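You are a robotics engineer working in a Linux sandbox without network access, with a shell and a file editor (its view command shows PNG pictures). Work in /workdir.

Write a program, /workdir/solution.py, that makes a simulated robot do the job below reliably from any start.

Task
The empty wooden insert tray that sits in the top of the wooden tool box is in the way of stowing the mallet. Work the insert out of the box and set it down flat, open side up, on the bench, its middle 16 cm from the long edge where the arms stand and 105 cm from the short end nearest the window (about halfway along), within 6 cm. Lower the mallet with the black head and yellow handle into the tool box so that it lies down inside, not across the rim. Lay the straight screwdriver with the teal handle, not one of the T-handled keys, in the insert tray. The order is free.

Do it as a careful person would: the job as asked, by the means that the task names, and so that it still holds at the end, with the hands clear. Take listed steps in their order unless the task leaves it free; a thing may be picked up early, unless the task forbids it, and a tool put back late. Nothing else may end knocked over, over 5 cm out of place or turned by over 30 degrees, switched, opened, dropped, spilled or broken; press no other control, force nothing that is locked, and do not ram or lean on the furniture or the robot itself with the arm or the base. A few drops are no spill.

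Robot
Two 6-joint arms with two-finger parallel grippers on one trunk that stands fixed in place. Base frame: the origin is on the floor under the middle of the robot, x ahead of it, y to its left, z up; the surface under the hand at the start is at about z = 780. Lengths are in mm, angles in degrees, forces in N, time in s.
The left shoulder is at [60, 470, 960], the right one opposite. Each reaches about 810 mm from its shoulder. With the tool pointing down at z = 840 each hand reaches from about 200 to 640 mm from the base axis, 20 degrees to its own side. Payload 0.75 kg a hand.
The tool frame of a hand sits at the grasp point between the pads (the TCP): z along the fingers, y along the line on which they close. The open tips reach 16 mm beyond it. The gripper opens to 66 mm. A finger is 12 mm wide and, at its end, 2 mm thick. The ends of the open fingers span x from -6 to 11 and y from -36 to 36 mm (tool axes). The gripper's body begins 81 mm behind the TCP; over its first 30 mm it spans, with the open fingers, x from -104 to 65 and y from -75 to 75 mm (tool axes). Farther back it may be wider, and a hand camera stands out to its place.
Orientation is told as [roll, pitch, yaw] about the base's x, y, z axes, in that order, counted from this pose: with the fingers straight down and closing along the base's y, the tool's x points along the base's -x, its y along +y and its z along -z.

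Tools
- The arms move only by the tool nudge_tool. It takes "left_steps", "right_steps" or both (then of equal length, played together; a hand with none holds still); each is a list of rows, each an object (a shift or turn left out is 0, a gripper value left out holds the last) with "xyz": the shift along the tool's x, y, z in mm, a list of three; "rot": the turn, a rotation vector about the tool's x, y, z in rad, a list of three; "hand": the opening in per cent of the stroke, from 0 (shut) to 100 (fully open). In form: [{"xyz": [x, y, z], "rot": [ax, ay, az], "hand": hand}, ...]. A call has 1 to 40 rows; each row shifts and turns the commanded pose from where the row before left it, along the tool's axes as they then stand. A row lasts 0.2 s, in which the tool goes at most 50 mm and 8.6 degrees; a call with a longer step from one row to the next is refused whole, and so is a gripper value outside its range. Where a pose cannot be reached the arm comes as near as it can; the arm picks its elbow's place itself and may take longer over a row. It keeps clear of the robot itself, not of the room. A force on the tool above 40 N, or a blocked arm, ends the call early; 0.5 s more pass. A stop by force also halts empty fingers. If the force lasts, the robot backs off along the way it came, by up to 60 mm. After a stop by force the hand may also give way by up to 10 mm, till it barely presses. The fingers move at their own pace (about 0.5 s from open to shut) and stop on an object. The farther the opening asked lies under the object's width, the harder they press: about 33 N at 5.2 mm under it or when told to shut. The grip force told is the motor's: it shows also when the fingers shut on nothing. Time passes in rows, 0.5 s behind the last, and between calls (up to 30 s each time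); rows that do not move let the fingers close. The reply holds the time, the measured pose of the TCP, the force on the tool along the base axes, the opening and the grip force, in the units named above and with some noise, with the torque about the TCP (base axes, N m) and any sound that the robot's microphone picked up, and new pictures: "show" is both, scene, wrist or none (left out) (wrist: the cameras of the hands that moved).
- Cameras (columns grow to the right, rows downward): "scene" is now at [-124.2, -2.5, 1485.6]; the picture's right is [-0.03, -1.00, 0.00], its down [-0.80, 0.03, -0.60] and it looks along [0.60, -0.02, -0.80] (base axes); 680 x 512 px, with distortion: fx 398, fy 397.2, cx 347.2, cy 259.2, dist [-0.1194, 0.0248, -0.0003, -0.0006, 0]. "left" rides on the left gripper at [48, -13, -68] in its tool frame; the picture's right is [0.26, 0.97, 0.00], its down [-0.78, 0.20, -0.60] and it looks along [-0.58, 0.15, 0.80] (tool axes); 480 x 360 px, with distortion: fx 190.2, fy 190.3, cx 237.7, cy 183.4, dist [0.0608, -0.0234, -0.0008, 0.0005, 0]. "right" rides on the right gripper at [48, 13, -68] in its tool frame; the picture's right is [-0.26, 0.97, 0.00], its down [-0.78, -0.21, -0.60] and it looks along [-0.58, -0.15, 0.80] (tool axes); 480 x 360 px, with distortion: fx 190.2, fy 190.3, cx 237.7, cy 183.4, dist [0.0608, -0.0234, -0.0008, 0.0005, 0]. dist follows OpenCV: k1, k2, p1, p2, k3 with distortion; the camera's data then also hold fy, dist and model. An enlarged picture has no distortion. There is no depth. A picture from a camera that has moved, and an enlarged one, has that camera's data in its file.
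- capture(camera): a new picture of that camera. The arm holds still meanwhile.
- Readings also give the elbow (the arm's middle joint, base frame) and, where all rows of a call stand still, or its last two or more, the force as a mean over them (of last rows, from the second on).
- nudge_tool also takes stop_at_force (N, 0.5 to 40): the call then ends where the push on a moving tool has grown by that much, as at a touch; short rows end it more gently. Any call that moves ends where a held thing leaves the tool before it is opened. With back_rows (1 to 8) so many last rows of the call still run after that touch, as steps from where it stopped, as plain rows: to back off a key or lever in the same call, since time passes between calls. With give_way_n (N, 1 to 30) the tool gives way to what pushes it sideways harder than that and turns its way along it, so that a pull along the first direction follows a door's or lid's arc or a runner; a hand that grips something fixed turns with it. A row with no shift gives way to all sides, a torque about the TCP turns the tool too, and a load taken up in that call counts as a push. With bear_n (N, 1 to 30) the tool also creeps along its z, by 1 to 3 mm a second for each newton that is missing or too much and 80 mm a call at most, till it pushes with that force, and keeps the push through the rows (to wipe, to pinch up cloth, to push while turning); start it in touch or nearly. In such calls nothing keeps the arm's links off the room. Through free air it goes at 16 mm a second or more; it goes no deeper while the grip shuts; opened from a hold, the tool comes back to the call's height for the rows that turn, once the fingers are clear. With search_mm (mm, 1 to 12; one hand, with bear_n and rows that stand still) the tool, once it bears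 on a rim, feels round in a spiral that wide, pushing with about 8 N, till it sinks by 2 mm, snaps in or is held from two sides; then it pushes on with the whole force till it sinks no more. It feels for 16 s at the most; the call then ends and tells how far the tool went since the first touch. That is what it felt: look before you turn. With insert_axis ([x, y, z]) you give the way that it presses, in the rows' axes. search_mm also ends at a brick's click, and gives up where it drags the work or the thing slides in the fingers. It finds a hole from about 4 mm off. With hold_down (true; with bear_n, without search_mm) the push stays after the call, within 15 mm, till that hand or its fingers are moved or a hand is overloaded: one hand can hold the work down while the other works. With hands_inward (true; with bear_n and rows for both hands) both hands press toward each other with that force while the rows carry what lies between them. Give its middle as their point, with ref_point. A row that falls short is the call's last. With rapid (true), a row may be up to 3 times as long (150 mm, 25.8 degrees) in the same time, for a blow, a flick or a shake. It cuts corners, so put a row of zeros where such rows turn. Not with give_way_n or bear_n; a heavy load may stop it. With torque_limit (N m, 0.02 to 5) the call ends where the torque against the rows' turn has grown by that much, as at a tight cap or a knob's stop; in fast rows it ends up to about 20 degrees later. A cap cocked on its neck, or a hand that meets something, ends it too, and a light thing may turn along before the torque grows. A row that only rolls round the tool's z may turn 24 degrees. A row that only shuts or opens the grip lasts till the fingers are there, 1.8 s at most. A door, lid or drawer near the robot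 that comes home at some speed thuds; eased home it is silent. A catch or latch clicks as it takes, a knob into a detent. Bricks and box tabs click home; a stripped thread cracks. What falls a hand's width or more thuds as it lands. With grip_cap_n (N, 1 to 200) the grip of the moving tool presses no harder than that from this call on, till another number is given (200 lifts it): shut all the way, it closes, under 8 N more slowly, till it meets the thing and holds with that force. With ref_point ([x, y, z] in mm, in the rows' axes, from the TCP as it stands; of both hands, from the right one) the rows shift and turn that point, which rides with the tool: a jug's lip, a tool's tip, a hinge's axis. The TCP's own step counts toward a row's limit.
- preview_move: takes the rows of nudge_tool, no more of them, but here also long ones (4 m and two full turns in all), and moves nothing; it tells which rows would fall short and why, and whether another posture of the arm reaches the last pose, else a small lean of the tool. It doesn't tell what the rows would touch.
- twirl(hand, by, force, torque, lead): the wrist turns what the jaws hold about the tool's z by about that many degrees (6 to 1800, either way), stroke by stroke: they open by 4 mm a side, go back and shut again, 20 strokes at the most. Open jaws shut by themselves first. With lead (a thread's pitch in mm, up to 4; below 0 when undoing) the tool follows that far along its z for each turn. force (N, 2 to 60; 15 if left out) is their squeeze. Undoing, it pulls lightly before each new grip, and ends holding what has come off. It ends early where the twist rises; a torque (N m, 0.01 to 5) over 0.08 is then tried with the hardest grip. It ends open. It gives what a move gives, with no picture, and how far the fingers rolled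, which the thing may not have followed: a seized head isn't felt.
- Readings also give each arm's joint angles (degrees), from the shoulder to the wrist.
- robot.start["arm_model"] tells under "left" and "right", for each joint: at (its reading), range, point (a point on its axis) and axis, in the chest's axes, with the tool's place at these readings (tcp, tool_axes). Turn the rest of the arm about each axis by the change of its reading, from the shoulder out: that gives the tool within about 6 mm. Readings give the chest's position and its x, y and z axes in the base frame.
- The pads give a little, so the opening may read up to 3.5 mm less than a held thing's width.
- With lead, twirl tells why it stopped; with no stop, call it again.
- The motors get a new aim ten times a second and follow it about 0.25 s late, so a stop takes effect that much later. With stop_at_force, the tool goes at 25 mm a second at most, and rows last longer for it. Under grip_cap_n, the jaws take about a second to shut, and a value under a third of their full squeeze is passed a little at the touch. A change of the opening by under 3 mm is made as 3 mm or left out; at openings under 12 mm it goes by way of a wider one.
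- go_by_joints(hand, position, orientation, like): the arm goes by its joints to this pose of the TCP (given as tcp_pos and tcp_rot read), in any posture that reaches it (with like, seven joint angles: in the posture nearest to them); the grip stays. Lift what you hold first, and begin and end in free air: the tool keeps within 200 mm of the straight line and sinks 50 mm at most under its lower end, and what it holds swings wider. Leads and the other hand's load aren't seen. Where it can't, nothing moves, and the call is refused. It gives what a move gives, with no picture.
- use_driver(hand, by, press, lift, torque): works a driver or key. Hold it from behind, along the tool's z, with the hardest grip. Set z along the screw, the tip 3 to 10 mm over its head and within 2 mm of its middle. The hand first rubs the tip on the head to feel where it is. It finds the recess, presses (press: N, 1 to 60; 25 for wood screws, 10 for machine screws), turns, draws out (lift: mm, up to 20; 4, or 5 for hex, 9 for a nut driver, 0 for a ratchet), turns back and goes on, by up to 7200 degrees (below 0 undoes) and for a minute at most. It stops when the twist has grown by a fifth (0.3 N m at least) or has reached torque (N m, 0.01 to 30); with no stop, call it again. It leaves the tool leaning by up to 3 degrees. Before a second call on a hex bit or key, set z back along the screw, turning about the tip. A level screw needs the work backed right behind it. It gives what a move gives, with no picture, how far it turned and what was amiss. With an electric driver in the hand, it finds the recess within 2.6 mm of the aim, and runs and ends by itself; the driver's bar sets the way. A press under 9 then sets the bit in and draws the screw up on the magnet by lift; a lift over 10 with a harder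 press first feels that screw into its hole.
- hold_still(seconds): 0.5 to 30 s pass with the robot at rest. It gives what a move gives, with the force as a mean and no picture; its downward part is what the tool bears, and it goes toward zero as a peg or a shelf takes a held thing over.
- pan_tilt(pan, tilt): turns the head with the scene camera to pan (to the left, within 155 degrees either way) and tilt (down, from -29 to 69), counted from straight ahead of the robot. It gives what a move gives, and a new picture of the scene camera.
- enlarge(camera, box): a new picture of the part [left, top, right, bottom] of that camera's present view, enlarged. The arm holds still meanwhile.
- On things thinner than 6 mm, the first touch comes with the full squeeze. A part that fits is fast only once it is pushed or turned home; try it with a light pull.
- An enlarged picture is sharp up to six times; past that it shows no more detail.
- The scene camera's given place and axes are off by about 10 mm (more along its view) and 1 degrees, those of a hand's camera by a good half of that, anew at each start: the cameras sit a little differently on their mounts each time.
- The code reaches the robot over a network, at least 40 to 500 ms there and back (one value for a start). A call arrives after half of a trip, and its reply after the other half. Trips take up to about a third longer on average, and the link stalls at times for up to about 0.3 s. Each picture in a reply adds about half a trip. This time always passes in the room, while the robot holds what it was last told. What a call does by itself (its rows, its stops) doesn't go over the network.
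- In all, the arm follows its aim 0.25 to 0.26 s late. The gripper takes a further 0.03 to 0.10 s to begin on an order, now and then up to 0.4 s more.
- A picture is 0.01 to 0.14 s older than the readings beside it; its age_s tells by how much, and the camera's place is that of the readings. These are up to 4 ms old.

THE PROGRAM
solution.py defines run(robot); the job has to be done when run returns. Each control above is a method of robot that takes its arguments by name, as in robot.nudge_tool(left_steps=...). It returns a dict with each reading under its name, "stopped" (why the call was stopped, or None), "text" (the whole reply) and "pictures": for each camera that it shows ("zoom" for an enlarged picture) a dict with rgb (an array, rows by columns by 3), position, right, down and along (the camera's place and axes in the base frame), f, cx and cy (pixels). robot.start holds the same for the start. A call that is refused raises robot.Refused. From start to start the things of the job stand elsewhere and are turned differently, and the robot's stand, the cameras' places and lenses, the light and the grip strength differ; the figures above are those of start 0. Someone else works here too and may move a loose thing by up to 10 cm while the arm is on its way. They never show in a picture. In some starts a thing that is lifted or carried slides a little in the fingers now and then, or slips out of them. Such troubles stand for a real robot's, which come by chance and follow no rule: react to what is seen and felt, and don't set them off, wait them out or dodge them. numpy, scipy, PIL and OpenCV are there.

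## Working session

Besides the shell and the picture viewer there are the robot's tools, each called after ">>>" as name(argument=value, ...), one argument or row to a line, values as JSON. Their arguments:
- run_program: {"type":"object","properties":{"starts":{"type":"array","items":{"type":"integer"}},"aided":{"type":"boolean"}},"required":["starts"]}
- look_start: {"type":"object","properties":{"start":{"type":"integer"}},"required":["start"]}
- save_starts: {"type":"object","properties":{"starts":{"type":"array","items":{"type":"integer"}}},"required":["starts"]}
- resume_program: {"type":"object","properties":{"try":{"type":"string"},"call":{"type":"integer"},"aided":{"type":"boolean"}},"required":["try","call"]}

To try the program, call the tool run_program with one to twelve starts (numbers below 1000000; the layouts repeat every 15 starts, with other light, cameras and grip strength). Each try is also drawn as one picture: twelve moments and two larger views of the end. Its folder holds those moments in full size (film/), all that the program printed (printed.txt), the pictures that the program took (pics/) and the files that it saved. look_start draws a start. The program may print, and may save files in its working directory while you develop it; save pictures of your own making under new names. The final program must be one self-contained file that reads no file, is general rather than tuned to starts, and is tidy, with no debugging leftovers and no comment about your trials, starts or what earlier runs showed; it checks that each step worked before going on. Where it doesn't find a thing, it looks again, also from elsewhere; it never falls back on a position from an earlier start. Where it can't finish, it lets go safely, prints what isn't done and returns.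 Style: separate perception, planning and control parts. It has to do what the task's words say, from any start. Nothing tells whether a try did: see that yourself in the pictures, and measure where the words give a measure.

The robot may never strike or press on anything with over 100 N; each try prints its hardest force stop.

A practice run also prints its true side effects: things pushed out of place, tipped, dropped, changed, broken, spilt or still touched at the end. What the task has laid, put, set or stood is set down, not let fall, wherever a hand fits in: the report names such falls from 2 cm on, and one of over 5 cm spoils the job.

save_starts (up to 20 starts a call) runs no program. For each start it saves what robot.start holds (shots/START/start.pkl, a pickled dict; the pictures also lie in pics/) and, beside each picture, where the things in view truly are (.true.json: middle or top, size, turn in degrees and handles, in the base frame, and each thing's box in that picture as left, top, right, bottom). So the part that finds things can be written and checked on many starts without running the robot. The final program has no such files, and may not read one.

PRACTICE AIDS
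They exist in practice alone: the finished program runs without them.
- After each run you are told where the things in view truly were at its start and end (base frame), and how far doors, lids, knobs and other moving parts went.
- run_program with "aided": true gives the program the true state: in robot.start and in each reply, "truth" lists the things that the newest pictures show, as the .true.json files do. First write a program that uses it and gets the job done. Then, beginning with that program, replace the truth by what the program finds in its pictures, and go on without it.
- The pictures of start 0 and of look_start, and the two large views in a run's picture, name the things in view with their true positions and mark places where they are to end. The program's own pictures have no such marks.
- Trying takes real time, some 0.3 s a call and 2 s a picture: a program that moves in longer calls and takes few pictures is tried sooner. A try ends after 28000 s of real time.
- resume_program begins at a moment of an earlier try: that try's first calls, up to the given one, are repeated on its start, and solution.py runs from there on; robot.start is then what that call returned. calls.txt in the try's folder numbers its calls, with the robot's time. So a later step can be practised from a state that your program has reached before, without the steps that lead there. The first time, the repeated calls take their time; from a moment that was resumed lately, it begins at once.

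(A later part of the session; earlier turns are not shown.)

```bash
cd /workdir && python dev/brief.py 020 && wc -l src/*.py && cat dev/build.sh
```

```text
020_start62 
  15 l tray_pulls 0.80 t35 
  15 r tray_pulls 0.57 t35 s f2 w5.6 f-1 
  33 l tray_picks 0.15 t0 f1 w5.6 h(1,1°) h(10,2°) s f4 
  59 r mallet_picks 1.70 t20 
  59 r mallet_pulls 0.16 t39 s f2 w19.9 f-0 
  79 r mallet_picks 0.10 t5 
  82 r mallet_picks 0.25 t5 f2 w18.8 h(58 -0 2;11°) h(58 -0 2;1°) s f1 s f4 
  115 l driver_picks 0.15 t30 f2 w16.0 h(25 0 12;1°) h(14 0 12;2°) h(15 0 11;0°) s f1
020_start63 no-scr no-scr no-scr no-scr VIEW 
  21 r tray_pulls 0.10 t25 s f8 w5.8 f1 
  42 l tray_picks 0.04 t0 f1 w5.8 h(2,2°) h(5,1°) s f-2 
  70 r mallet_picks 0.49 t0 
  74 r mallet_picks 0.19 t0 f-0 w18.7 h(60 0 -7;0°) h(60 0 -7;0°) f1 s f10 off19@99 no-scr no-scr no-scr no-scr VIEW 
  110 l driver_picks 0.09 t20 f3 w15.8 h(4 -0 14;1°) h(6 -0 13;0°) s f0
020_start65 
  15 r tray_pulls 0.10 t25 f0 w5.6 f-0 
  34 l tray_picks 0.13 t0 f3 w5.6 h(2,1°) h(10,1°) f-4 
  58 r mallet_picks 0.40 t25 f-0 w19.1 h(49 -1 -9;2°) h(49 -1 -10;2°) s f1 s f4 
  95 l driver_picks 0.00 t0 s f4 w15.8 h(5 0 7;1°) h(4 0 7;0°) s f1
020_start83 no-scr no-scr no-scr no-scr VIEW no-scr VIEW no-scr VIEW 
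  29 l tray_pulls 0.55 t35 
  29 r tray_pulls 0.47 t35 f2 w5.8 f0 
  49 l tray_picks 0.15 t0 f3 w5.8 h(11,8°) h(6,0°) f-3 
  75 r mallet_pulls 1.03 t44 f2 w28.2 f2 
  95 r mallet_picks 0.87 t15 
  95 r mallet_pulls 0.26 t25 
  98 r mallet_pulls 0.27 t18 f2 w19.8 f-1 
  115 r mallet_picks 0.09 t5 f1 w19.2 h(56 -1 -9;1°) h(55 -0 -8;9°) ERRmal@131[-6,19,9] s f-0 s f12 ERRmal@144[-21,-8,1] no-mal 
  149 l driver_picks 0.01 t0 s f3 w16.3 h(2 0 8;0°) h(2 0 8;1°) s f1 no-mal no-mal
    18 src/00_head.py
   188 src/10_geometry.py
   105 src/20_things.py
   118 src/25_robot_shape.py
   240 src/30_camera.py
   101 src/32_cases.py
   170 src/34_tools.py
   242 src/36_observer.py
   141 src/50_kinematics.py
   265 src/60_grasps.py
   134 src/70_control.py
   371 src/80_job.py
  2093 total
cd /workdir; if [ "$1" = final ]; then cat src/*.py > solution.py; else cat src/*.py dev/debug.py > solution.py; fi; python -c "import solution"
```

```bash
cd /workdir && cat src/80_job.py
```

```text
# ----------------------------------------------------------------------------
# The job
# ----------------------------------------------------------------------------

HEAD_VIEWS = ((0, 50), (-25, 50), (25, 50))
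GRIP_WIDTHS = {"tray": (2.5, 11.0), "mallet": (14.0, 29.0), "screwdriver": (11.0, 22.0)}
ZOOM_RADII = {"mallet": 210.0, "screwdriver": 135.0}
MAY_REST_HIGH = {"tray": 12.0, "mallet": 30.0, "screwdriver": 12.0}
FAIR_PRICE = 0.55
EASED_LIFT = 4.0
MAX_ROUNDS, MAX_SETBACKS, MAX_SLIDES = 24, 6, 4


@dataclass
class Load:
    """What a hand holds, and its pose in the tool frame."""
    name: str
    held: Pose


class Slipped(Setback):
    """A held thing has left the fingers."""


class Job:
    def __init__(self, robot):
        self.link, self.scene = Link(robot), Scene()
        self.start = robot.start
        models = {side: ArmModel(robot.start, side) for side in SIDES}
        self.observer = Observer(models, self.scene)
        self.planners = {side: Planner(model, self.scene) for side, model in models.items()}
        self.arms = {side: Arm(self.link, model) for side, model in models.items()}
        self.last_seen = {}
        self.setbacks = dict.fromkeys(SHAPES, 0)
        self.mallet_slides = 0

    # Looking

    def head_view(self, pan, tilt):
        return self.observer.view(self.link.call("pan_tilt", pan=pan, tilt=tilt), "scene")

    def enlarge(self, view, point, radius):
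        """An enlarged view of what lies around a point in the head's latest view."""
        half = view.size / 2 / np.clip(view.size[1] * view.pose.local(point)[2] / (2 * radius * view.focal[1]), 1, 5)
        middle = np.clip(view.project(point), half, view.size - half)
        reply = self.link.call("enlarge", camera="scene", box=np.r_[middle - half, middle + half].round().astype(int).tolist())
        return self.observer.enlarged(view, reply["pictures"]["zoom"])

    def glance(self, arm, held=()):
        """Views from the head and from an arm's hand, with the box's pose and that hand's error checked by them."""
        reply = arm.pause(show="both")
        head = self.observer.view(reply, "scene")
        if self.observer.locate("box", [head], held):
            self.observer.calibrate_hand(arm.side, reply, held=held)
        return [head, self.observer.view(reply, arm.side)]

    def look_at(self, arm, name):
        """Finds a thing near a hand. A tool is placed by that hand's camera alone, whose errors the hand shares."""
        views = self.glance(arm)
        return self.observer.locate(name, views) if name == "tray" else self.observer.locate_by_hand(name, arm.side, self.link.reply)

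    def survey(self):
        """Calibrates the cameras and finds the bench and the box."""
        for side, arm in self.arms.items():
            arm.move([self.parking(arm)], Arm.BRISK)
            replies = []
            for opening in (STROKE / 2, STROKE):
                arm.set_jaws(opening)
                replies.append(arm.pause(show="wrist"))
            self.observer.calibrate_mount(side, replies)
        if not any(self.observer.calibrate(self.link.call("pan_tilt", pan=pan, tilt=tilt), self.start) for pan, tilt in HEAD_VIEWS):
            raise Setback("the tool box is nowhere to be seen")
        views = [self.observer.view(self.link.reply, "scene")]
        for pan in (-35, 35):
            views.append(self.head_view(pan, 44))
            self.scene.bench = find_bench(views, self.scene.poses["box"], self.scene.blocks())
            if self.scene.bench:
                return
        raise Setback("the bench's edges are nowhere to be seen")

    def find_from_head(self, name, view):
        """Looks for a thing in the head's latest view, and for a tool in enlarged parts of it, the likeliest first."""
        if name not in ZOOM_RADII:
            return self.observer.locate(name, [view])
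        suspects = self.observer.suspects(name, view)[:4]
        return any(self.observer.locate(name, [self.enlarge(view, point, ZOOM_RADII[name])]) for point in suspects)

    def search(self, name, head):
        """Looks for a thing with the hands' cameras, first where it was last and where the head's view does not reach."""
        points = np.array([(x, y, BENCH_Z + 20) for x in range(220, 820, 30) for y in range(-600, 600, 30)], float)
        shoulders = [arm.model.shoulder for arm in self.arms.values()]
        points = points[np.min([np.linalg.norm(points - shoulder, axis=1) for shoulder in shoulders], axis=0) < 740]
        hints = [self.last_seen[name] * [1, 1, 0] + (BENCH_Z + 20) * UP] if name in self.last_seen else []
        hints += self.observer.suspects(name, head)[:1] if name in FINDERS else []
        unseen = points[~head.shows(points, self.scene.blocks(name)) & ~np.array([self.scene.holds("box", p, 25) for p in points])]
        points = np.concatenate([points[::4], unseen] + [hint + np.random.default_rng(0).normal(0, (40, 40, 0), (80, 3)) for hint in hints])
        for _ in range(5):
            options = [(*self.planners[side].viewpoint(self.observer.view(self.start, side), points), side) for side in SIDES]
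            tool, _, side = max(options, key=lambda option: option[1])
            if tool is None:
                break
            arm = self.arms[side]
            self.park(but=arm)
            arm.set_jaws(STROKE)
            self.travel(arm, tool)
            if self.look_at(arm, name):
                return True
            points = points[~self.observer.view(self.link.reply, side).shows(points, self.scene.blocks(name), 15)]
        return False

    def forget(self, name):
        if name in self.scene.poses:
            self.last_seen[name] = self.scene.poses.pop(name).p

    def take_stock(self):
        """Brings all poses up to date, with the arms out of the way."""
        self.park()
        view = self.head_view(*HEAD_VIEWS[0])
        missing = [name for name in SHAPES if not self.find_from_head(name, view)]
        for name in missing:
            if name == "box" or (name == "mallet" and self.scene.lies_in("mallet", "box")):
                continue
            if name in self.scene.poses:
                self.last_seen[name] = self.scene.poses[name].p
            if not self.search(name, view):
                self.forget(name)

    # Moving

    @staticmethod
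    def parking(arm):
        return leaning_tool(arm.model.shoulder + (240, 50 * np.sign(arm.model.shoulder[1]), 190), 180)

    def park(self, but=None):
        for arm in self.arms.values():
            if arm is not but and arm.tool.gap(self.parking(arm))[0] > 50:
                self.travel(arm, self.parking(arm))

    def travel(self, arm, goal, load=None, within=None):
        route = self.planners[arm.side].route(arm.tool, goal, arm.opening, *((load.name, load.held) if load else ()))
        if route is None:
            raise Setback(f"the {arm.side} arm has no clear way")
        arm.move(route[1:], Arm.CAREFUL if load else Arm.BRISK, within)

    # Taking

    def choose(self, name, picks, places, most=np.inf):
        """The arm and the grip that serve best, or None if none does for that price."""
        options = [(*planner.best_pick(name, picks, places), side) for side, planner in self.planners.items()]
        pick, price, side = min(options, key=lambda option: option[1])
        return (self.arms[side], pick) if price < most else None

    def approach(self, arm, name, pick, picks, places, most=np.inf):
        """Brings the hand before a thing and follows it until it is seen to lie where the grip expects it."""
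        self.park(but=arm)
        arm.set_jaws(STROKE)
        for _ in range(4):
            self.travel(arm, pick.ready, within=8.0)
            before = self.scene.poses[name]
            if not self.look_at(arm, name):
                self.forget(name)
                raise Setback(f"the {name} is not where it was")
            distance, angle = before.gap(self.scene.poses[name])
            if distance < 20 and angle < 8:
                return replace(pick, tool=self.scene.poses[name] @ before.inverse() @ pick.tool)
            pick, price = self.planners[arm.side].best_pick(name, picks, places, near=arm.tool)
            if price >= most:
                break
        raise Setback(f"the {name} has moved")

    @staticmethod
    def grips(arm, name):
        least, most = GRIP_WIDTHS[name]
        return least < arm.opening < most

    def grasp(self, arm, name, pick):
        arm.set_jaws(pick.opening)
        arm.move([backed(pick.tool, 36.0)], within=3.5)
        if arm.feel(pick.tool) < 10:
            arm.touch_down()
            arm.model.correct(self.link.reply, arm.tool.shifted((pick.tool.p[2] - arm.tool.p[2]) * UP))
            arm.set_jaws(0)
            if self.grips(arm, name):
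                return Load(name, pick.held)
            arm.set_jaws(pick.opening)
        arm.move([pick.ready])
        raise Setback(f"the fingers missed the {name}")

    # Carrying and setting down

    def check_grip(self, arm, load):
        self.scene.poses[load.name] = arm.tool @ load.held
        if not self.grips(arm, load.name):
            self.forget(load.name)
            raise Slipped(f"the {load.name} has slipped out")

    def check_hold(self, arm, load):
        """Looks at how the hand holds its load and at where that is to go."""
        self.check_grip(arm, load)
        blocks = placed(SHAPES[load.name], arm.tool @ load.held)
        views = self.glance(arm, [block.grown(4) for block in blocks])
        if load.name == "tray":
            load.held = self.observer.held_tray(views, arm.tool, load.held)
            return
        if load.name == "screwdriver":
            self.observer.locate("tray", views, blocks)
        middle = (arm.tool @ load.held @ FINDERS[load.name].middle).p
        views[0] = self.enlarge(views[0], middle, ZOOM_RADII[load.name])
        load.held, tool = self.observer.held_tool(load.name, views, arm.tool, load.held)
        if load.name == "mallet":
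            arm.model.correct(self.link.reply, tool)

    def release(self, arm, name, away):
        arm.set_jaws(GRIP_WIDTHS[name][1] + 16)
        arm.move([away])

    def set_down(self, arm, load, place):
        """Lowers a load from above its place and lets go if it has come to rest there; tells whether it has."""
        above, rest = place.above @ load.held.inverse(), place.rest @ load.held.inverse()
        arm.move([above], within=4.0)
        close = rest.toward(above, 45.0 / rest.gap(above)[0])
        clear = close.gap(above)[0] < 30 or arm.feel(close) < 20
        if clear and close.gap(above)[0] > 30:
            arm.move([close], within=5.0)
        rests = clear and arm.feel(rest, 7.0) < MAY_REST_HIGH[load.name]
        self.check_grip(arm, load)
        if rests:
            self.scene.poses[load.name] = place.rest
            self.release(arm, load.name, above)
        else:
            arm.move([above])
        return rests

    def loosened(self, load, pick):
        """Whether the mallet has swung or slid in the fingers so far that it is better taken anew."""
        distance, angle = load.held.inverse().gap(pick.held.inverse())
        return load.name == "mallet" and self.setbacks["mallet"] < 2 and (distance > 14 or angle > 14)

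    def deliver(self, arm, load, pick, places):
        """Lifts a load, carries it over one of the places and sets it down there."""
        lifted = False
        for _ in range(10):
            try:
                if not lifted:
                    arm.move([pick.carried], within=14.0)
                self.check_hold(arm, load)
                if not lifted and self.loosened(load, pick):
                    break
                lifted = True
                place, _ = self.planners[arm.side].best_place(load.name, load.held, places, arm.tool, per_mm=0.001)
                if place is None:
                    break
                above = place.above @ load.held.inverse()
                distance, angle = arm.tool.gap(above)
                if distance > 25 or angle > 12:
                    self.travel(arm, above, load, within=14.0)
                elif self.set_down(arm, load, place):
                    return
            except Slipped:
                raise
            except Setback as setback:
                print(f"Going on with the {load.name}: {setback}.")
                self.check_grip(arm, load)
        raise Setback(f"the {load.name} could not be carried to its place in this grip")

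    def put_back(self, arm, load, pick):
        """Frees a hand that could not deliver its load: sets that down where it was taken, or else where it is."""
        with contextlib.suppress(Setback):
            if self.grips(arm, load.name) and arm.tool.gap(pick.carried)[0] > 25:
                self.travel(arm, pick.carried, load, within=8.0)
        if self.grips(arm, load.name):
            arm.feel(arm.tool.shifted((BENCH_Z + 10 - arm.tool.p[2]) * UP))
        self.forget(load.name)
        rise = BENCH_Z + BOX_HEIGHT + 50 - arm.tool.p[2] if self.scene.holds("box", arm.tool.p, 40) else 60.0
        self.release(arm, load.name, arm.tool.shifted(max(rise, 0) * UP))

    def transfer(self, name, picks, places, most=np.inf):
        """Takes a thing to one of the places; tells whether there was a plan for that."""
        choice = self.choose(name, picks, places, most)
        if choice is None:
            return False
        arm = choice[0]
        pick = self.approach(arm, name, choice[1], picks, places, most + 0.15)
        load = self.grasp(arm, name, pick)
        try:
            self.deliver(arm, load, pick, places)
        except Setback:
            self.put_back(arm, load, pick)
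            raise
        self.look_at(arm, name)
        return True

    def slide(self, name, pulls, shift_for):
        """Draws a thing over what it rests on; tells whether there was a plan for that."""
        choice = self.choose(name, pulls, None)
        if choice is None:
            return False
        arm = choice[0]
        pick = self.approach(arm, name, choice[1], pulls, None)
        self.grasp(arm, name, pick)
        start = arm.tool
        if name == "mallet":
            arm.steer([start.shifted(EASED_LIFT * UP)], Arm.FEELING)
        arm.feel(start.shifted(shift_for(self.scene) + 2 * UP))
        self.scene.poses[name] = self.scene.poses[name].shifted((arm.tool.p - start.p) * [1, 1, 0])
        self.release(arm, name, backed(arm.tool, pick.distance))
        return True

    # Deciding

    def undone(self):
        """What is still to do, by the thing that it concerns."""
        poses, left = self.scene.poses, {}
        if "tray" not in poses or poses["tray"].gap(Pose(self.scene.tray_goal))[0] > GOAL_TOLERANCE - 12:
            left["tray"] = "the insert tray is not in its place on the bench"
        if not self.scene.lies_in("mallet", "box"):
            left["mallet"] = "the mallet does not lie in the tool box"
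        if not self.scene.lies_in("screwdriver", "tray"):
            left["screwdriver"] = "the screwdriver does not lie in the tray"
        return left

    def move_tray(self):
        stuck = self.scene.tray_seated and np.linalg.norm(tray_slide(self.scene)) > 15
        return (stuck and self.slide("tray", tray_pulls, tray_slide)) or self.transfer("tray", tray_picks, tray_places)

    def move_mallet(self):
        """Where no grip serves well for both lifting the mallet and stowing it, it is first drawn nearer."""
        if "tray" not in self.scene.poses or self.scene.tray_seated:
            return False
        if self.mallet_slides < MAX_SLIDES and np.linalg.norm(mallet_slide(self.scene)) > 25:
            if self.transfer("mallet", mallet_picks, mallet_places, FAIR_PRICE):
                return True
            if self.slide("mallet", mallet_pulls, mallet_slide):
                self.mallet_slides += 1
                return True
        return self.transfer("mallet", mallet_picks, mallet_places)

    def move_screwdriver(self):
        return "tray" in self.scene.poses and self.transfer("screwdriver", driver_picks, driver_places)

    def attend_to(self, name):
        """Tries the next step for a thing; tells whether there was one to try."""
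        if name not in self.scene.poses or self.setbacks[name] >= MAX_SETBACKS:
            return False
        try:
            return {"tray": self.move_tray, "mallet": self.move_mallet, "screwdriver": self.move_screwdriver}[name]()
        except Setback as setback:
            print(f"Trying again: {setback}.")
            self.setbacks[name] += 1
            return True

    def work(self):
        """Does the job step by step, looking anew after each; returns what is left undone."""
        for _ in range(MAX_ROUNDS):
            try:
                if self.scene.bench is None:
                    self.survey()
                self.take_stock()
                if not any(self.attend_to(name) for name in self.undone()):
                    break
            except Setback as setback:
                print(f"Trying again: {setback}.")
        with contextlib.suppress(Setback):
            self.park()
        return list(self.undone().values()) if self.scene.bench else ["the bench or the tool box was not found, so nothing was moved"]


def run(robot):
    left = Job(robot).work()
    print("Not done: " + "; ".join(left) + "." if left else "Done.")
```

```bash
cd /workdir && sh dev/build.sh && cat dev/debug.py dev/brief.py
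```

```text
# ---- development only
import pickle, time as _time, functools, traceback
np.set_printoptions(precision=1, suppress=True, linewidth=200)
_LOG = []
_OUT = []
_print = print
def print(*a, **k):
    _OUT.append(' '.join(map(str, a))); _print(*a, **k)
_TRUTH = {}
def _desc(tool):
    z = tool.R[:, 2]
    return f"{tool.p} x{heading(tool.R[:,0]):.0f} t{np.degrees(np.arccos(np.clip(-z[2],-1,1))):.0f}>{heading(-z):.0f}"
def _true(name):
    t = _TRUTH.get({'box': 'wooden tool box', 'tray': 'tool tray', 'mallet': 'rubber mallet', 'screwdriver': 'teal screwdriver'}[name])
    if not t: return None
    c = np.array(t['centre'], float)
    if name == 'box': return c - (7, 0, 89), t['yaw'] + 90, t['tilt']
    if name == 'tray': return c - (0, 0, 14), t['yaw'] + 90, t['tilt']
    if name == 'mallet': return c + direction(t['yaw']) * 130.5, t['yaw'] + 180, t['tilt']
    return c - direction(t['yaw']) * 42.5, t['yaw'], t['tilt']
def _err(name, pose):
    t = _true(name)
    if t is not None and name == 'mallet':
        c = np.array(_TRUTH['rubber mallet']['centre'], float)
        return f" ERRmid {pose.apply((130.5, 0, 0)) - c + (0, 0, 6.8)} {wrap(pose.yaw - t[1]):.1f} truetilt {t[2]}"
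    return '' if t is None else f" ERR {pose.p - t[0]} {wrap(pose.yaw - t[1]):.1f} truetilt {t[2]}"
def _wrap(cls, name, after):
    f = getattr(cls, name)
    @functools.wraps(f)
    def g(self, *a, **k):
        t0 = _time.process_time(); r = f(self, *a, **k); dt = _time.process_time() - t0
        m = after(self, r, *a, **k)
        if m: _OUT.append(' '.join((f"[{len(_LOG)}] {m}" + (f" ({dt:.0f}s)" if dt > 2 else '')).split()))
        return r
    setattr(cls, name, g)
def _call(self, r, control, **k):
    _LOG.append((control, k, r))
    for t in r.get('truth', []) or []:
        if 'centre' in t: _TRUTH[t['name']] = t
    if r.get('stopped'): return 'STOP ' + r['stopped'][:110].replace('stopped in ', '').replace('the force on the tool ', '').replace('by as much as was asked; the commanded pose now', '')
_wrap(Link, 'call', _call)
def _armstate(a, t): 
    return f"{a.side[0]} {_desc(t)} off {a.tool.p - t.p} {a.tool.gap(t)[1]:.1f} lead {a.aim.p - a.read.p} F {np.round(a.link.reply[a.side + '_force'])} w {a.opening}"
_wrap(Arm, 'move', lambda s, r, poses, *a, **k: f"move{len(poses)} " + _armstate(s, poses[-1]))
_wrap(Arm, 'feel', lambda s, r, t, *a, **k: f"feel {r:.1f} " + _armstate(s, t))
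_wrap(Arm, 'set_jaws', lambda s, r, o: f"jaws {o} -> {s.opening} F {np.round(s.link.reply[s.side + '_force'])} grip {s.link.reply[s.side + '_grasp_force']} dz {s.model.offset[2]:.1f}" if o == 0 else None)
_wrap(Observer, 'locate', lambda s, r, name, v, *a: f"locate {name} {r} " + (f"{s.scene.poses[name].p} {s.scene.poses[name].yaw:.1f}" + _err(name, s.scene.poses[name]) if name in s.scene.poses else '') if name != 'box' or not r or len(_LOG) < 18 else None)
_wrap(Observer, 'locate_by_hand', lambda s, r, name, side, reply: f"byhand {name} {r} {s.models[side].offset} {Pose(R=s.models[side].twist).six()[3:]} " + (f"{s.scene.poses[name].p} {s.scene.poses[name].yaw:.1f}" + _err(name, s.scene.poses[name]) if name in s.scene.poses else '') if name == 'mallet' else None)
_wrap(Observer, 'calibrate_hand', lambda s, r, side, *a, **k: f"hand {side[0]} {s.models[side].offset} {Pose(R=s.models[side].twist).six()[3:]}" if r else None)
_wrap(Observer, 'calibrate', lambda s, r, *a: f"calibrate {r} {s.head_error.six()}")
_wrap(Observer, 'held_tray', lambda s, r, v, tool, held: f"held tray {(held.inverse() @ r).six()} tilt {(tool @ r).tilt:.1f}" + _err('tray', tool @ r))
_wrap(Observer, 'held_tool', lambda s, r, name, v, tool, held: f"held {name} {r[0].inverse().p} d {(held.inverse() @ r[0]).six()[3:]} hand {(tool.inverse() @ r[1]).six()} tilt {(r[1] @ r[0]).tilt:.1f}" + _err(name, r[1] @ r[0]))
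_wrap(Arm, 'touch_down', lambda s, r: f"touch {s.tool.p} F {np.round(s.link.reply[s.side + '_force'])}")
_wrap(Planner, 'best_pick', lambda s, r, name, picks, *a, **k: f"pick {s.model.side[0]} {picks.__name__} {r[1]:.2f} {_desc(r[0].tool)}" if r[0] else None)
_wrap(Planner, 'viewpoint', lambda s, r, *a: f"viewpoint {s.model.side[0]} {r[1]:.0f}")
_wrap(Job, 'survey', lambda s, r: f"bench {s.scene.bench} goal {s.scene.tray_goal}")
_VIEWS = []
def _snap(self, name):
    f = getattr(Observer, name)
    def g(self, thing, views, *a):
        _VIEWS.append((len(_LOG), name, thing, [dict(rgb=v.rgb, pose=(v.pose.p, v.pose.R), focal=v.focal, centre=v.centre, dist=v.dist, screens=[(b.low, b.high, b.frame.p, b.frame.R) for b in v.screens]) for v in views],
                       {k: (p.p, p.R) for k, p in self.scene.poses.items()}, [(x.p, x.R) if isinstance(x, Pose) else [(b.low, b.high, b.frame.p, b.frame.R) for b in x] for x in a], {k: _true(k) for k in SHAPES}))
        return f(self, thing, views, *a)
    setattr(Observer, name, g)
_snap(None, 'locate'); _snap(None, 'held_tool')
_fit_mallet = Observer.fit_mallet
def _fm(self, views, held, sigma, pivot=None):
    if pivot: _VIEWS.append((len(_LOG), 'locate', 'mallet', [dict(rgb=v.rgb, pose=(v.pose.p, v.pose.R), focal=v.focal, centre=v.centre, dist=v.dist, screens=[(b.low, b.high, b.frame.p, b.frame.R) for b in v.screens]) for v in views], {k: (p.p, p.R) for k, p in self.scene.poses.items()}, [], {k: _true(k) for k in SHAPES}))
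    return _fit_mallet(self, views, held, sigma, pivot)
Observer.fit_mallet = _fm
_run = run
def run(robot):
    _LOG.clear(); _OUT.clear(); _VIEWS.clear(); _TRUTH.clear()
    try: _run(robot)
    except Exception: traceback.print_exc(file=__import__('sys').stdout)
    finally:
        pickle.dump(dict(start=robot.start, log=_LOG, views=_VIEWS), open('log.pkl', 'wb')); open('dbg.txt', 'w').write('\n'.join(_OUT) + '\n')
import re,sys,glob
def nums(s): return [float(x) for x in re.findall(r'-?\d+\.?\d*',s)]
for pat in sys.argv[1:]:
  for d in sorted(glob.glob(f'/workdir/runs/{pat}*')):
    out=[]
    for l in open(d+'/dbg.txt'):
        l=l.strip();m=re.match(r'\[(\d+)\] (\w+)',l)
        if not m:
            if l!='Done.': out.append('\n   !! '+l[:110])
            continue
        n,k=m.groups();g=lambda key:nums(l.split(key)[1].split(']')[0])
        if k=='pick': out.append(f"\n  {n} {l.split()[2]} {l.split()[3]} {l.split()[4]} {re.search(r't[0-9]+',l.split(']')[-1]).group(0)}")
        elif k=='feel': out.append(f"f{float(l.split()[2]):.0f}")
        elif k=='STOP': out.append('!40N' if 'limit' in l else '!left' if 'left the' in l else 's' if 'changed' in l else '!'+l[:60])
        elif k=='jaws': out.append('w'+l.split()[4])
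        elif k in('locate','byhand') and 'False' in l: out.append('no-'+l.split()[2][:3]+('H' if k=='byhand' else ''))
        elif k=='viewpoint' and ' l ' in l: out.append('VIEW')
        elif k=='held':
            if 'tray' in l: v=g('tray');out.append(f"h({max(map(abs,v[:3])):.0f},{max(map(abs,v[3:])):.0f}°)")
            else: out.append(f"h({' '.join('%.0f'%x for x in nums(l.split(']')[1]))};{max(map(abs,g(' d '))):.0f}°)")
        elif k.startswith('move'):
            o=g(' off ')
            if max(map(abs,o))>17: out.append(f"off{max(map(abs,o)):.0f}@{n}")
        if 'ERR' in l and 'False' not in l:
            e=nums(l.split('ERR')[1])
            if max(map(abs,e[:3]))>17 : out.append(f"ERR{l.split()[2][:3]}@{n}{[round(x) for x in e[:3]]}".replace(' ',''))
    print(d.split('/')[-1],' '.join(out))
```

>>> run_program(
  starts=[105,109,111,112,114,115],
)

```text
start 105: the program ran to its end; ended at 253 s after 123 calls; force stops 0; side effects: none; picture: runs/021_start105/film.png
truly, at the start (base frame, mm): tool tray middle [340.0, 69.0, 942.0], turned -90.0 degrees; stone workbench top [800.0, 340.0, 780.0], turned -90.0 degrees; rubber mallet middle [480.0, -365.0, 809.0], turned 20.0 degrees; wooden tool box middle [347.0, -20.0, 869.0], turned -90.0 degrees; teal screwdriver middle [492.0, 334.0, 789.0], turned 89.0 degrees; tool tray top [340.0, 69.0, 934.0], turned -90.0 degrees; adjustable spanner middle [259.0, -85.0, 798.0], turned -89.0 degrees; long T-handle hex key middle [324.0, 50.0, 795.0], turned -96.0 degrees; long red screwdriver middle [435.0, -78.0, 800.0], turned -91.0 degrees; 13 mm spanner middle [394.0, 34.0, 794.0], turned -78.0 degrees
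truly, at the end (base frame, mm): tool tray middle [333.0, 324.0, 794.0], turned -89.0 degrees; stone workbench top [800.0, 340.0, 780.0], turned -90.0 degrees; rubber mallet middle [347.0, -21.0, 826.0], turned -92.0 degrees; wooden tool box middle [347.0, -20.0, 869.0], turned -90.0 degrees; teal screwdriver middle [332.0, 322.0, 795.0], turned 135.0 degrees; tool tray top [333.0, 324.0, 786.0], turned -89.0 degrees; clutch rotor middle [425.0, 725.0, 840.0], turned to -0.0 degrees (shut 0.0, open 360.0); primer bulb middle [395.0, 787.0, 873.0], slid to -0.0 (shut 0.0, open 6.0); stripped engine middle [451.0, 747.0, 844.0], turned -90.0 degrees; spark plug middle [508.0, -559.0, 791.0], turned -78.0 degrees; choke lever middle [437.0, 821.0, 893.0], turned to 0.0 degrees (shut 0.0, open 60.0); spark plug middle [547.0, -568.0, 790.0], turned -107.0 degrees; steel parts tray middle [540.0, -590.0, 791.0], turned -86.0 degrees; short T-spanner middle [544.0, 560.0, 786.0], turned 18.0 degrees
truly, parts that move: clutch rotor turns from 0 (shut) to 360 (open) degrees: -0 at the start, -0 to -0 on the way, -0 at the end; primer bulb slides from 0 (shut) to 6 (open) mm: -0 at the start, -0 to -0 on the way, -0 at the end; choke lever turns from 0 (shut) to 60 (open) degrees: 0 at the start, 0 to 0 on the way, 0 at the end; clutch drum turns from 0 (shut) to 360 (open) degrees: 0 at the start, 0 to 0 on the way, 0 at the end
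Done.

start 109: the program ran to its end; ended at 319 s after 154 calls; force stops 1, the hardest at 40 N; side effects: none; picture: runs/021_start109/film.png
truly, at the start (base frame, mm): tool tray middle [440.0, 119.0, 942.0], turned -90.0 degrees; stone workbench top [900.0, 390.0, 780.0], turned -90.0 degrees; rubber mallet middle [675.0, -311.0, 809.0], turned 168.0 degrees; wooden tool box middle [447.0, 30.0, 869.0], turned -90.0 degrees; teal screwdriver middle [652.0, 361.0, 789.0], turned 90.0 degrees; tool tray top [440.0, 119.0, 934.0], turned -90.0 degrees; 13 mm spanner middle [494.0, 84.0, 794.0], turned -78.0 degrees; adjustable spanner middle [359.0, -35.0, 798.0], turned -89.0 degrees; long red screwdriver middle [535.0, -28.0, 800.0], turned -91.0 degrees
truly, at the end (base frame, mm): tool tray middle [442.0, 379.0, 794.0], turned -91.0 degrees; stone workbench top [900.0, 390.0, 780.0], turned -90.0 degrees; rubber mallet middle [439.0, 39.0, 826.0], turned -83.0 degrees; wooden tool box middle [447.0, 30.0, 869.0], turned -90.0 degrees; teal screwdriver middle [442.0, 377.0, 795.0], turned 45.0 degrees; tool tray top [442.0, 379.0, 786.0], turned -91.0 degrees
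truly, parts that move: clutch drum turns from 0 (shut) to 360 (open) degrees: 0 at the start, 0 to 0 on the way, 0 at the end; clutch rotor turns from 0 (shut) to 360 (open) degrees: -0 at the start, -0 to -0 on the way, -0 at the end; primer bulb slides from 0 (shut) to 6 (open) mm: -0 at the start, -0 to -0 on the way, -0 at the end; clutch rotor turns from 0 (shut) to 360 (open) degrees: 0 at the start, 0 to 0 on the way, 0 at the end; clutch rotor turns from 0 (shut) to 360 (open) degrees: -0 at the start, -0 to -0 on the way, -0 at the end
Trying again: the fingers missed the mallet.
Done.

start 111: the program ran to its end; ended at 469 s after 227 calls; force stops 0; side effects: none; picture: runs/021_start111/film.png
truly, at the start (base frame, mm): tool tray middle [390.0, 69.0, 942.0], turned -90.0 degrees; stone workbench top [850.0, 340.0, 780.0], turned -90.0 degrees; rubber mallet middle [516.0, -342.0, 809.0], turned 15.0 degrees; wooden tool box middle [397.0, -20.0, 869.0], turned -90.0 degrees; teal screwdriver middle [618.0, 233.0, 789.0], turned -147.0 degrees; tool tray top [390.0, 69.0, 934.0], turned -90.0 degrees; adjustable spanner middle [309.0, -85.0, 798.0], turned -89.0 degrees; 13 mm spanner middle [444.0, 34.0, 794.0], turned -78.0 degrees; long red screwdriver middle [485.0, -78.0, 800.0], turned -91.0 degrees
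truly, at the end (base frame, mm): tool tray middle [390.0, 336.0, 794.0], turned -90.0 degrees; stone workbench top [850.0, 340.0, 780.0], turned -90.0 degrees; rubber mallet middle [396.0, -11.0, 826.0], turned -91.0 degrees; wooden tool box middle [397.0, -20.0, 869.0], turned -90.0 degrees; teal screwdriver middle [395.0, 335.0, 795.0], turned -135.0 degrees; tool tray top [390.0, 336.0, 786.0], turned -90.0 degrees; primer bulb middle [445.0, 788.0, 873.0], slid to -0.0 (shut 0.0, open 6.0); clutch rotor middle [475.0, 725.0, 840.0], turned to -0.0 degrees (shut 0.0, open 360.0); stripped engine middle [501.0, 747.0, 844.0], turned -90.0 degrees; choke lever middle [487.0, 821.0, 893.0], turned to 0.0 degrees (shut 0.0, open 60.0); spark plug middle [558.0, -558.0, 791.0], turned -78.0 degrees
truly, parts that move: primer bulb slides from 0 (shut) to 6 (open) mm: -0 at the start, -0 to -0 on the way, -0 at the end; clutch rotor turns from 0 (shut) to 360 (open) degrees: -0 at the start, -0 to -0 on the way, -0 at the end; choke lever turns from 0 (shut) to 60 (open) degrees: 0 at the start, 0 to 0 on the way, 0 at the end; clutch drum turns from 0 (shut) to 360 (open) degrees: 0 at the start, 0 to 0 on the way, 0 at the end; clutch rotor turns from 0 (shut) to 360 (open) degrees: -0 at the start, -0 to -0 on the way, -0 at the end; clutch rotor turns from 0 (shut) to 360 (open) degrees: 0 at the start, 0 to 0 on the way, 0 at the end
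Done.

start 112: the program ran to its end; ended at 239 s after 126 calls; force stops 0; side effects: none; picture: runs/021_start112/film.png
truly, at the start (base frame, mm): tool tray middle [440.0, 69.0, 942.0], turned -90.0 degrees; stone workbench top [900.0, 340.0, 780.0], turned -90.0 degrees; rubber mallet middle [570.0, -310.0, 809.0], turned -177.0 degrees; wooden tool box middle [447.0, -20.0, 869.0], turned -90.0 degrees; teal screwdriver middle [636.0, 349.0, 789.0], turned 68.0 degrees; tool tray top [440.0, 69.0, 934.0], turned -90.0 degrees; adjustable spanner middle [359.0, -85.0, 798.0], turned -89.0 degrees; 13 mm spanner middle [494.0, 34.0, 794.0], turned -78.0 degrees; long red screwdriver middle [535.0, -78.0, 800.0], turned -91.0 degrees
truly, at the end (base frame, mm): tool tray middle [431.0, 340.0, 794.0], turned -1.0 degrees; stone workbench top [900.0, 340.0, 780.0], turned -90.0 degrees; rubber mallet middle [442.0, -20.0, 826.0], turned -87.0 degrees; wooden tool box middle [447.0, -20.0, 869.0], turned -90.0 degrees; teal screwdriver middle [415.0, 340.0, 795.0], turned 103.0 degrees; tool tray top [431.0, 340.0, 786.0], turned -1.0 degrees; primer bulb middle [495.0, 787.0, 873.0], slid to -0.0 (shut 0.0, open 6.0); clutch rotor middle [525.0, 725.0, 840.0], turned to -0.0 degrees (shut 0.0, open 360.0)
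truly, parts that move: clutch rotor turns from 0 (shut) to 360 (open) degrees: -0 at the start, -0 to -0 on the way, -0 at the end; primer bulb slides from 0 (shut) to 6 (open) mm: -0 at the start, -0 to -0 on the way, -0 at the end; clutch drum turns from 0 (shut) to 360 (open) degrees: 0 at the start, 0 to 0 on the way, 0 at the end
Done.

start 114: the program ran to its end; ended at 289 s after 126 calls; force stops 0; side effects: none; picture: runs/021_start114/film.png
truly, at the start (base frame, mm): tool tray middle [390.0, 69.0, 942.0], turned -90.0 degrees; stone workbench top [850.0, 340.0, 780.0], turned -90.0 degrees; rubber mallet middle [618.0, -320.0, 809.0], turned -170.0 degrees; wooden tool box middle [397.0, -20.0, 869.0], turned -90.0 degrees; teal screwdriver middle [681.0, 241.0, 789.0], turned -148.0 degrees; tool tray top [390.0, 69.0, 934.0], turned -90.0 degrees; adjustable spanner middle [309.0, -85.0, 798.0], turned -89.0 degrees; long T-handle hex key middle [374.0, 50.0, 795.0], turned -96.0 degrees; 13 mm spanner middle [444.0, 34.0, 794.0], turned -78.0 degrees; long red screwdriver middle [485.0, -78.0, 800.0], turned -91.0 degrees
truly, at the end (base frame, mm): tool tray middle [395.0, 336.0, 794.0], turned -89.0 degrees; stone workbench top [850.0, 340.0, 780.0], turned -90.0 degrees; rubber mallet middle [393.0, -19.0, 826.0], turned -89.0 degrees; wooden tool box middle [397.0, -20.0, 869.0], turned -90.0 degrees; teal screwdriver middle [398.0, 342.0, 795.0], turned -134.0 degrees; tool tray top [395.0, 336.0, 786.0], turned -89.0 degrees; primer bulb middle [445.0, 787.0, 873.0], slid to -0.0 (shut 0.0, open 6.0); clutch rotor middle [475.0, 725.0, 840.0], turned to -0.0 degrees (shut 0.0, open 360.0); stripped engine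 middle [501.0, 747.0, 844.0], turned -90.0 degrees; choke lever middle [487.0, 821.0, 893.0], turned to 0.0 degrees (shut 0.0, open 60.0); spark plug middle [558.0, -559.0, 791.0], turned -78.0 degrees
truly, parts that move: clutch rotor turns from 0 (shut) to 360 (open) degrees: -0 at the start, -0 to -0 on the way, -0 at the end; primer bulb slides from 0 (shut) to 6 (open) mm: -0 at the start, -0 to -0 on the way, -0 at the end; choke lever turns from 0 (shut) to 60 (open) degrees: 0 at the start, 0 to 0 on the way, 0 at the end; clutch drum turns from 0 (shut) to 360 (open) degrees: 0 at the start, 0 to 0 on the way, 0 at the end; clutch rotor turns from 0 (shut) to 360 (open) degrees: -0 at the start, -0 to -0 on the way, -0 at the end; clutch rotor turns from 0 (shut) to 360 (open) degrees: 0 at the start, 0 to 0 on the way, 0 at the end
Done.

start 115: the program ran to its end; ended at 278 s after 150 calls; force stops 0; side effects: none; picture: runs/021_start115/film.png
truly, at the start (base frame, mm): tool tray middle [390.0, 69.0, 942.0], turned -90.0 degrees; stone workbench top [850.0, 340.0, 780.0], turned -90.0 degrees; rubber mallet middle [582.0, -331.0, 809.0], turned 162.0 degrees; wooden tool box middle [397.0, -20.0, 869.0], turned -90.0 degrees; teal screwdriver middle [680.0, 226.0, 789.0], turned -175.0 degrees; tool tray top [390.0, 69.0, 934.0], turned -90.0 degrees; adjustable spanner middle [309.0, -85.0, 798.0], turned -89.0 degrees; long T-handle hex key middle [374.0, 50.0, 795.0], turned -96.0 degrees; 13 mm spanner middle [444.0, 34.0, 794.0], turned -78.0 degrees; long red screwdriver middle [485.0, -78.0, 800.0], turned -91.0 degrees
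truly, at the end (base frame, mm): tool tray middle [379.0, 325.0, 794.0], turned -90.0 degrees; stone workbench top [850.0, 340.0, 780.0], turned -90.0 degrees; rubber mallet middle [391.0, -19.0, 826.0], turned -86.0 degrees; wooden tool box middle [397.0, -20.0, 869.0], turned -90.0 degrees; teal screwdriver middle [369.0, 326.0, 795.0], turned -165.0 degrees; tool tray top [379.0, 325.0, 786.0], turned -90.0 degrees; primer bulb middle [445.0, 788.0, 873.0], slid to -0.0 (shut 0.0, open 6.0); clutch rotor middle [475.0, 725.0, 840.0], turned to -0.0 degrees (shut 0.0, open 360.0); stripped engine middle [501.0, 747.0, 844.0], turned -90.0 degrees; choke lever middle [487.0, 821.0, 893.0], turned to 0.0 degrees (shut 0.0, open 60.0); spark plug middle [558.0, -558.0, 791.0], turned -78.0 degrees
truly, parts that move: clutch rotor turns from 0 (shut) to 360 (open) degrees: -0 at the start, -0 to -0 on the way, -0 at the end; primer bulb slides from 0 (shut) to 6 (open) mm: -0 at the start, -0 to -0 on the way, -0 at the end; choke lever turns from 0 (shut) to 60 (open) degrees: 0 at the start, 0 to 0 on the way, 0 at the end; clutch drum turns from 0 (shut) to 360 (open) degrees: 0 at the start, 0 to 0 on the way, 0 at the end; clutch rotor turns from 0 (shut) to 360 (open) degrees: -0 at the start, -0 to -0 on the way, -0 at the end; clutch rotor turns from 0 (shut) to 360 (open) degrees: 0 at the start, 0 to 0 on the way, 0 at the end
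Done.
```

```bash
cd /workdir && python dev/brief.py 021
```

```text
021_start105 
  15 r tray_pulls 0.10 t25 f1 w5.4 f-2 
  34 l tray_picks 0.25 t5 f2 w5.4 h(1,1°) h(13,2°) f-7 
  59 r mallet_picks 0.21 t20 f1 w19.0 h(48 -0 -5;1°) h(48 -0 -6;0°) s f-0 s f7 off18@88 
  93 l driver_picks 0.42 t10 f3 w16.0 h(8 -2 10;1°) h(8 -2 10;0°) s f4
021_start109 
  15 l tray_pulls 0.89 t35 
  15 r tray_pulls 0.77 t35 f1 w5.5 f0 
  32 l tray_picks 0.23 t10 f1 w5.5 h(1,1°) h(6,1°) f-2 
  56 r mallet_picks 0.73 t15 
  56 r mallet_pulls 0.03 t11 f-0 w19.5 f-1 
  76 r mallet_picks 0.39 t10 
  79 r mallet_picks 0.55 t10 s f0 !40N w40.2 
   !! Trying again: the fingers missed the mallet. 
  94 r mallet_picks 0.44 t5 f0 w18.7 h(66 0 -12;6°) h(65 0 -11;0°) s f2 s f6 off20@122 off30@124 
  126 l driver_picks 0.43 t22 f3 w16.0 h(13 2 14;1°) h(13 2 13;0°) f-2
021_start111 no-scr no-scr no-scr no-scr VIEW no-scr VIEW no-scr VIEW no-scr VIEW no-scr VIEW no-scr 
  36 r tray_pulls 0.21 t35 s f3 w5.8 f1 no-scr no-scr no-scr no-scr VIEW no-scr VIEW no-scr VIEW no-scr VIEW 
  72 l tray_picks 0.34 t10 f2 w5.8 h(1,2°) h(10,1°) s f-3 no-scr no-scr no-scr no-scr VIEW no-scr VIEW no-scr VIEW no-scr VIEW no-scr VIEW no-scr 
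  118 r mallet_picks 0.60 t20 
  118 r mallet_pulls 0.02 t8 f0 w18.7 f-2 no-scr no-scr 
  142 r mallet_picks 0.51 t10 f1 w18.7 h(54 -0 -6;1°) h(54 -0 -7;0°) s f0 s f6 no-scr no-scr no-scr no-scr VIEW no-scr VIEW no-scr VIEW no-scr VIEW no-scr VIEW 
  197 l driver_picks 0.24 t31 f3 w15.8 h(11 -3 13;2°) h(13 -3 16;1°) h(14 -3 16;0°) s f-1
021_start112 
  15 r tray_pulls 0.26 t35 s f1 w5.5 f2 
  34 l tray_picks 0.52 t15 f1 w5.5 h(3,1°) h(4,2°) s f3 
  60 r mallet_picks 0.32 t5 f1 w19.0 h(61 0 -9;3°) h(61 0 -10;0°) s s f-1 s f5 
  96 l driver_picks 0.11 t10 
  99 l driver_picks 0.37 t18 f3 w16.1 h(12 6 10;2°) h(15 7 9;0°) f-2 no-mal no-mal
021_start114 no-scr no-scr no-scr VIEW 
  20 l tray_pulls 1.00 t20 
  20 r tray_pulls 0.20 t30 f2 w5.8 f-1 
  39 l tray_picks 0.16 t10 f2 w5.8 h(2,2°) h(5,2°) s f-1 
  63 r mallet_picks 0.09 t10 f2 w19.2 h(60 0 -4;13°) h(60 0 -4;1°) s f-2 s f8 
  96 l driver_picks 0.61 t41 f1 w16.0 h(29 -2 15;2°) h(28 -2 14;1°) h(28 -2 14;0°) s f1
021_start115 no-scr no-scr no-scr no-scr VIEW 
  21 l tray_pulls 0.94 t15 
  21 r tray_pulls 0.12 t30 f0 w5.5 f-2 no-scr no-scr no-scr no-scr VIEW 
  45 l tray_picks 0.20 t10 f1 w5.5 h(4,1°) h(4,1°) s f-1 no-scr no-scr no-scr no-scr VIEW 
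  75 r mallet_picks 0.49 t0 f1 w18.9 h(55 0 -8;1°) h(55 1 -7;3°) s f-1 s s f3 no-mal no-mal no-scr no-scr no-scr no-scr VIEW 
  119 l driver_picks 0.55 t40 f-0 w15.9 h(26 -1 9;1°) h(27 -1 9;1°) h(25 0 12;1°) s f0 no-mal no-mal
```

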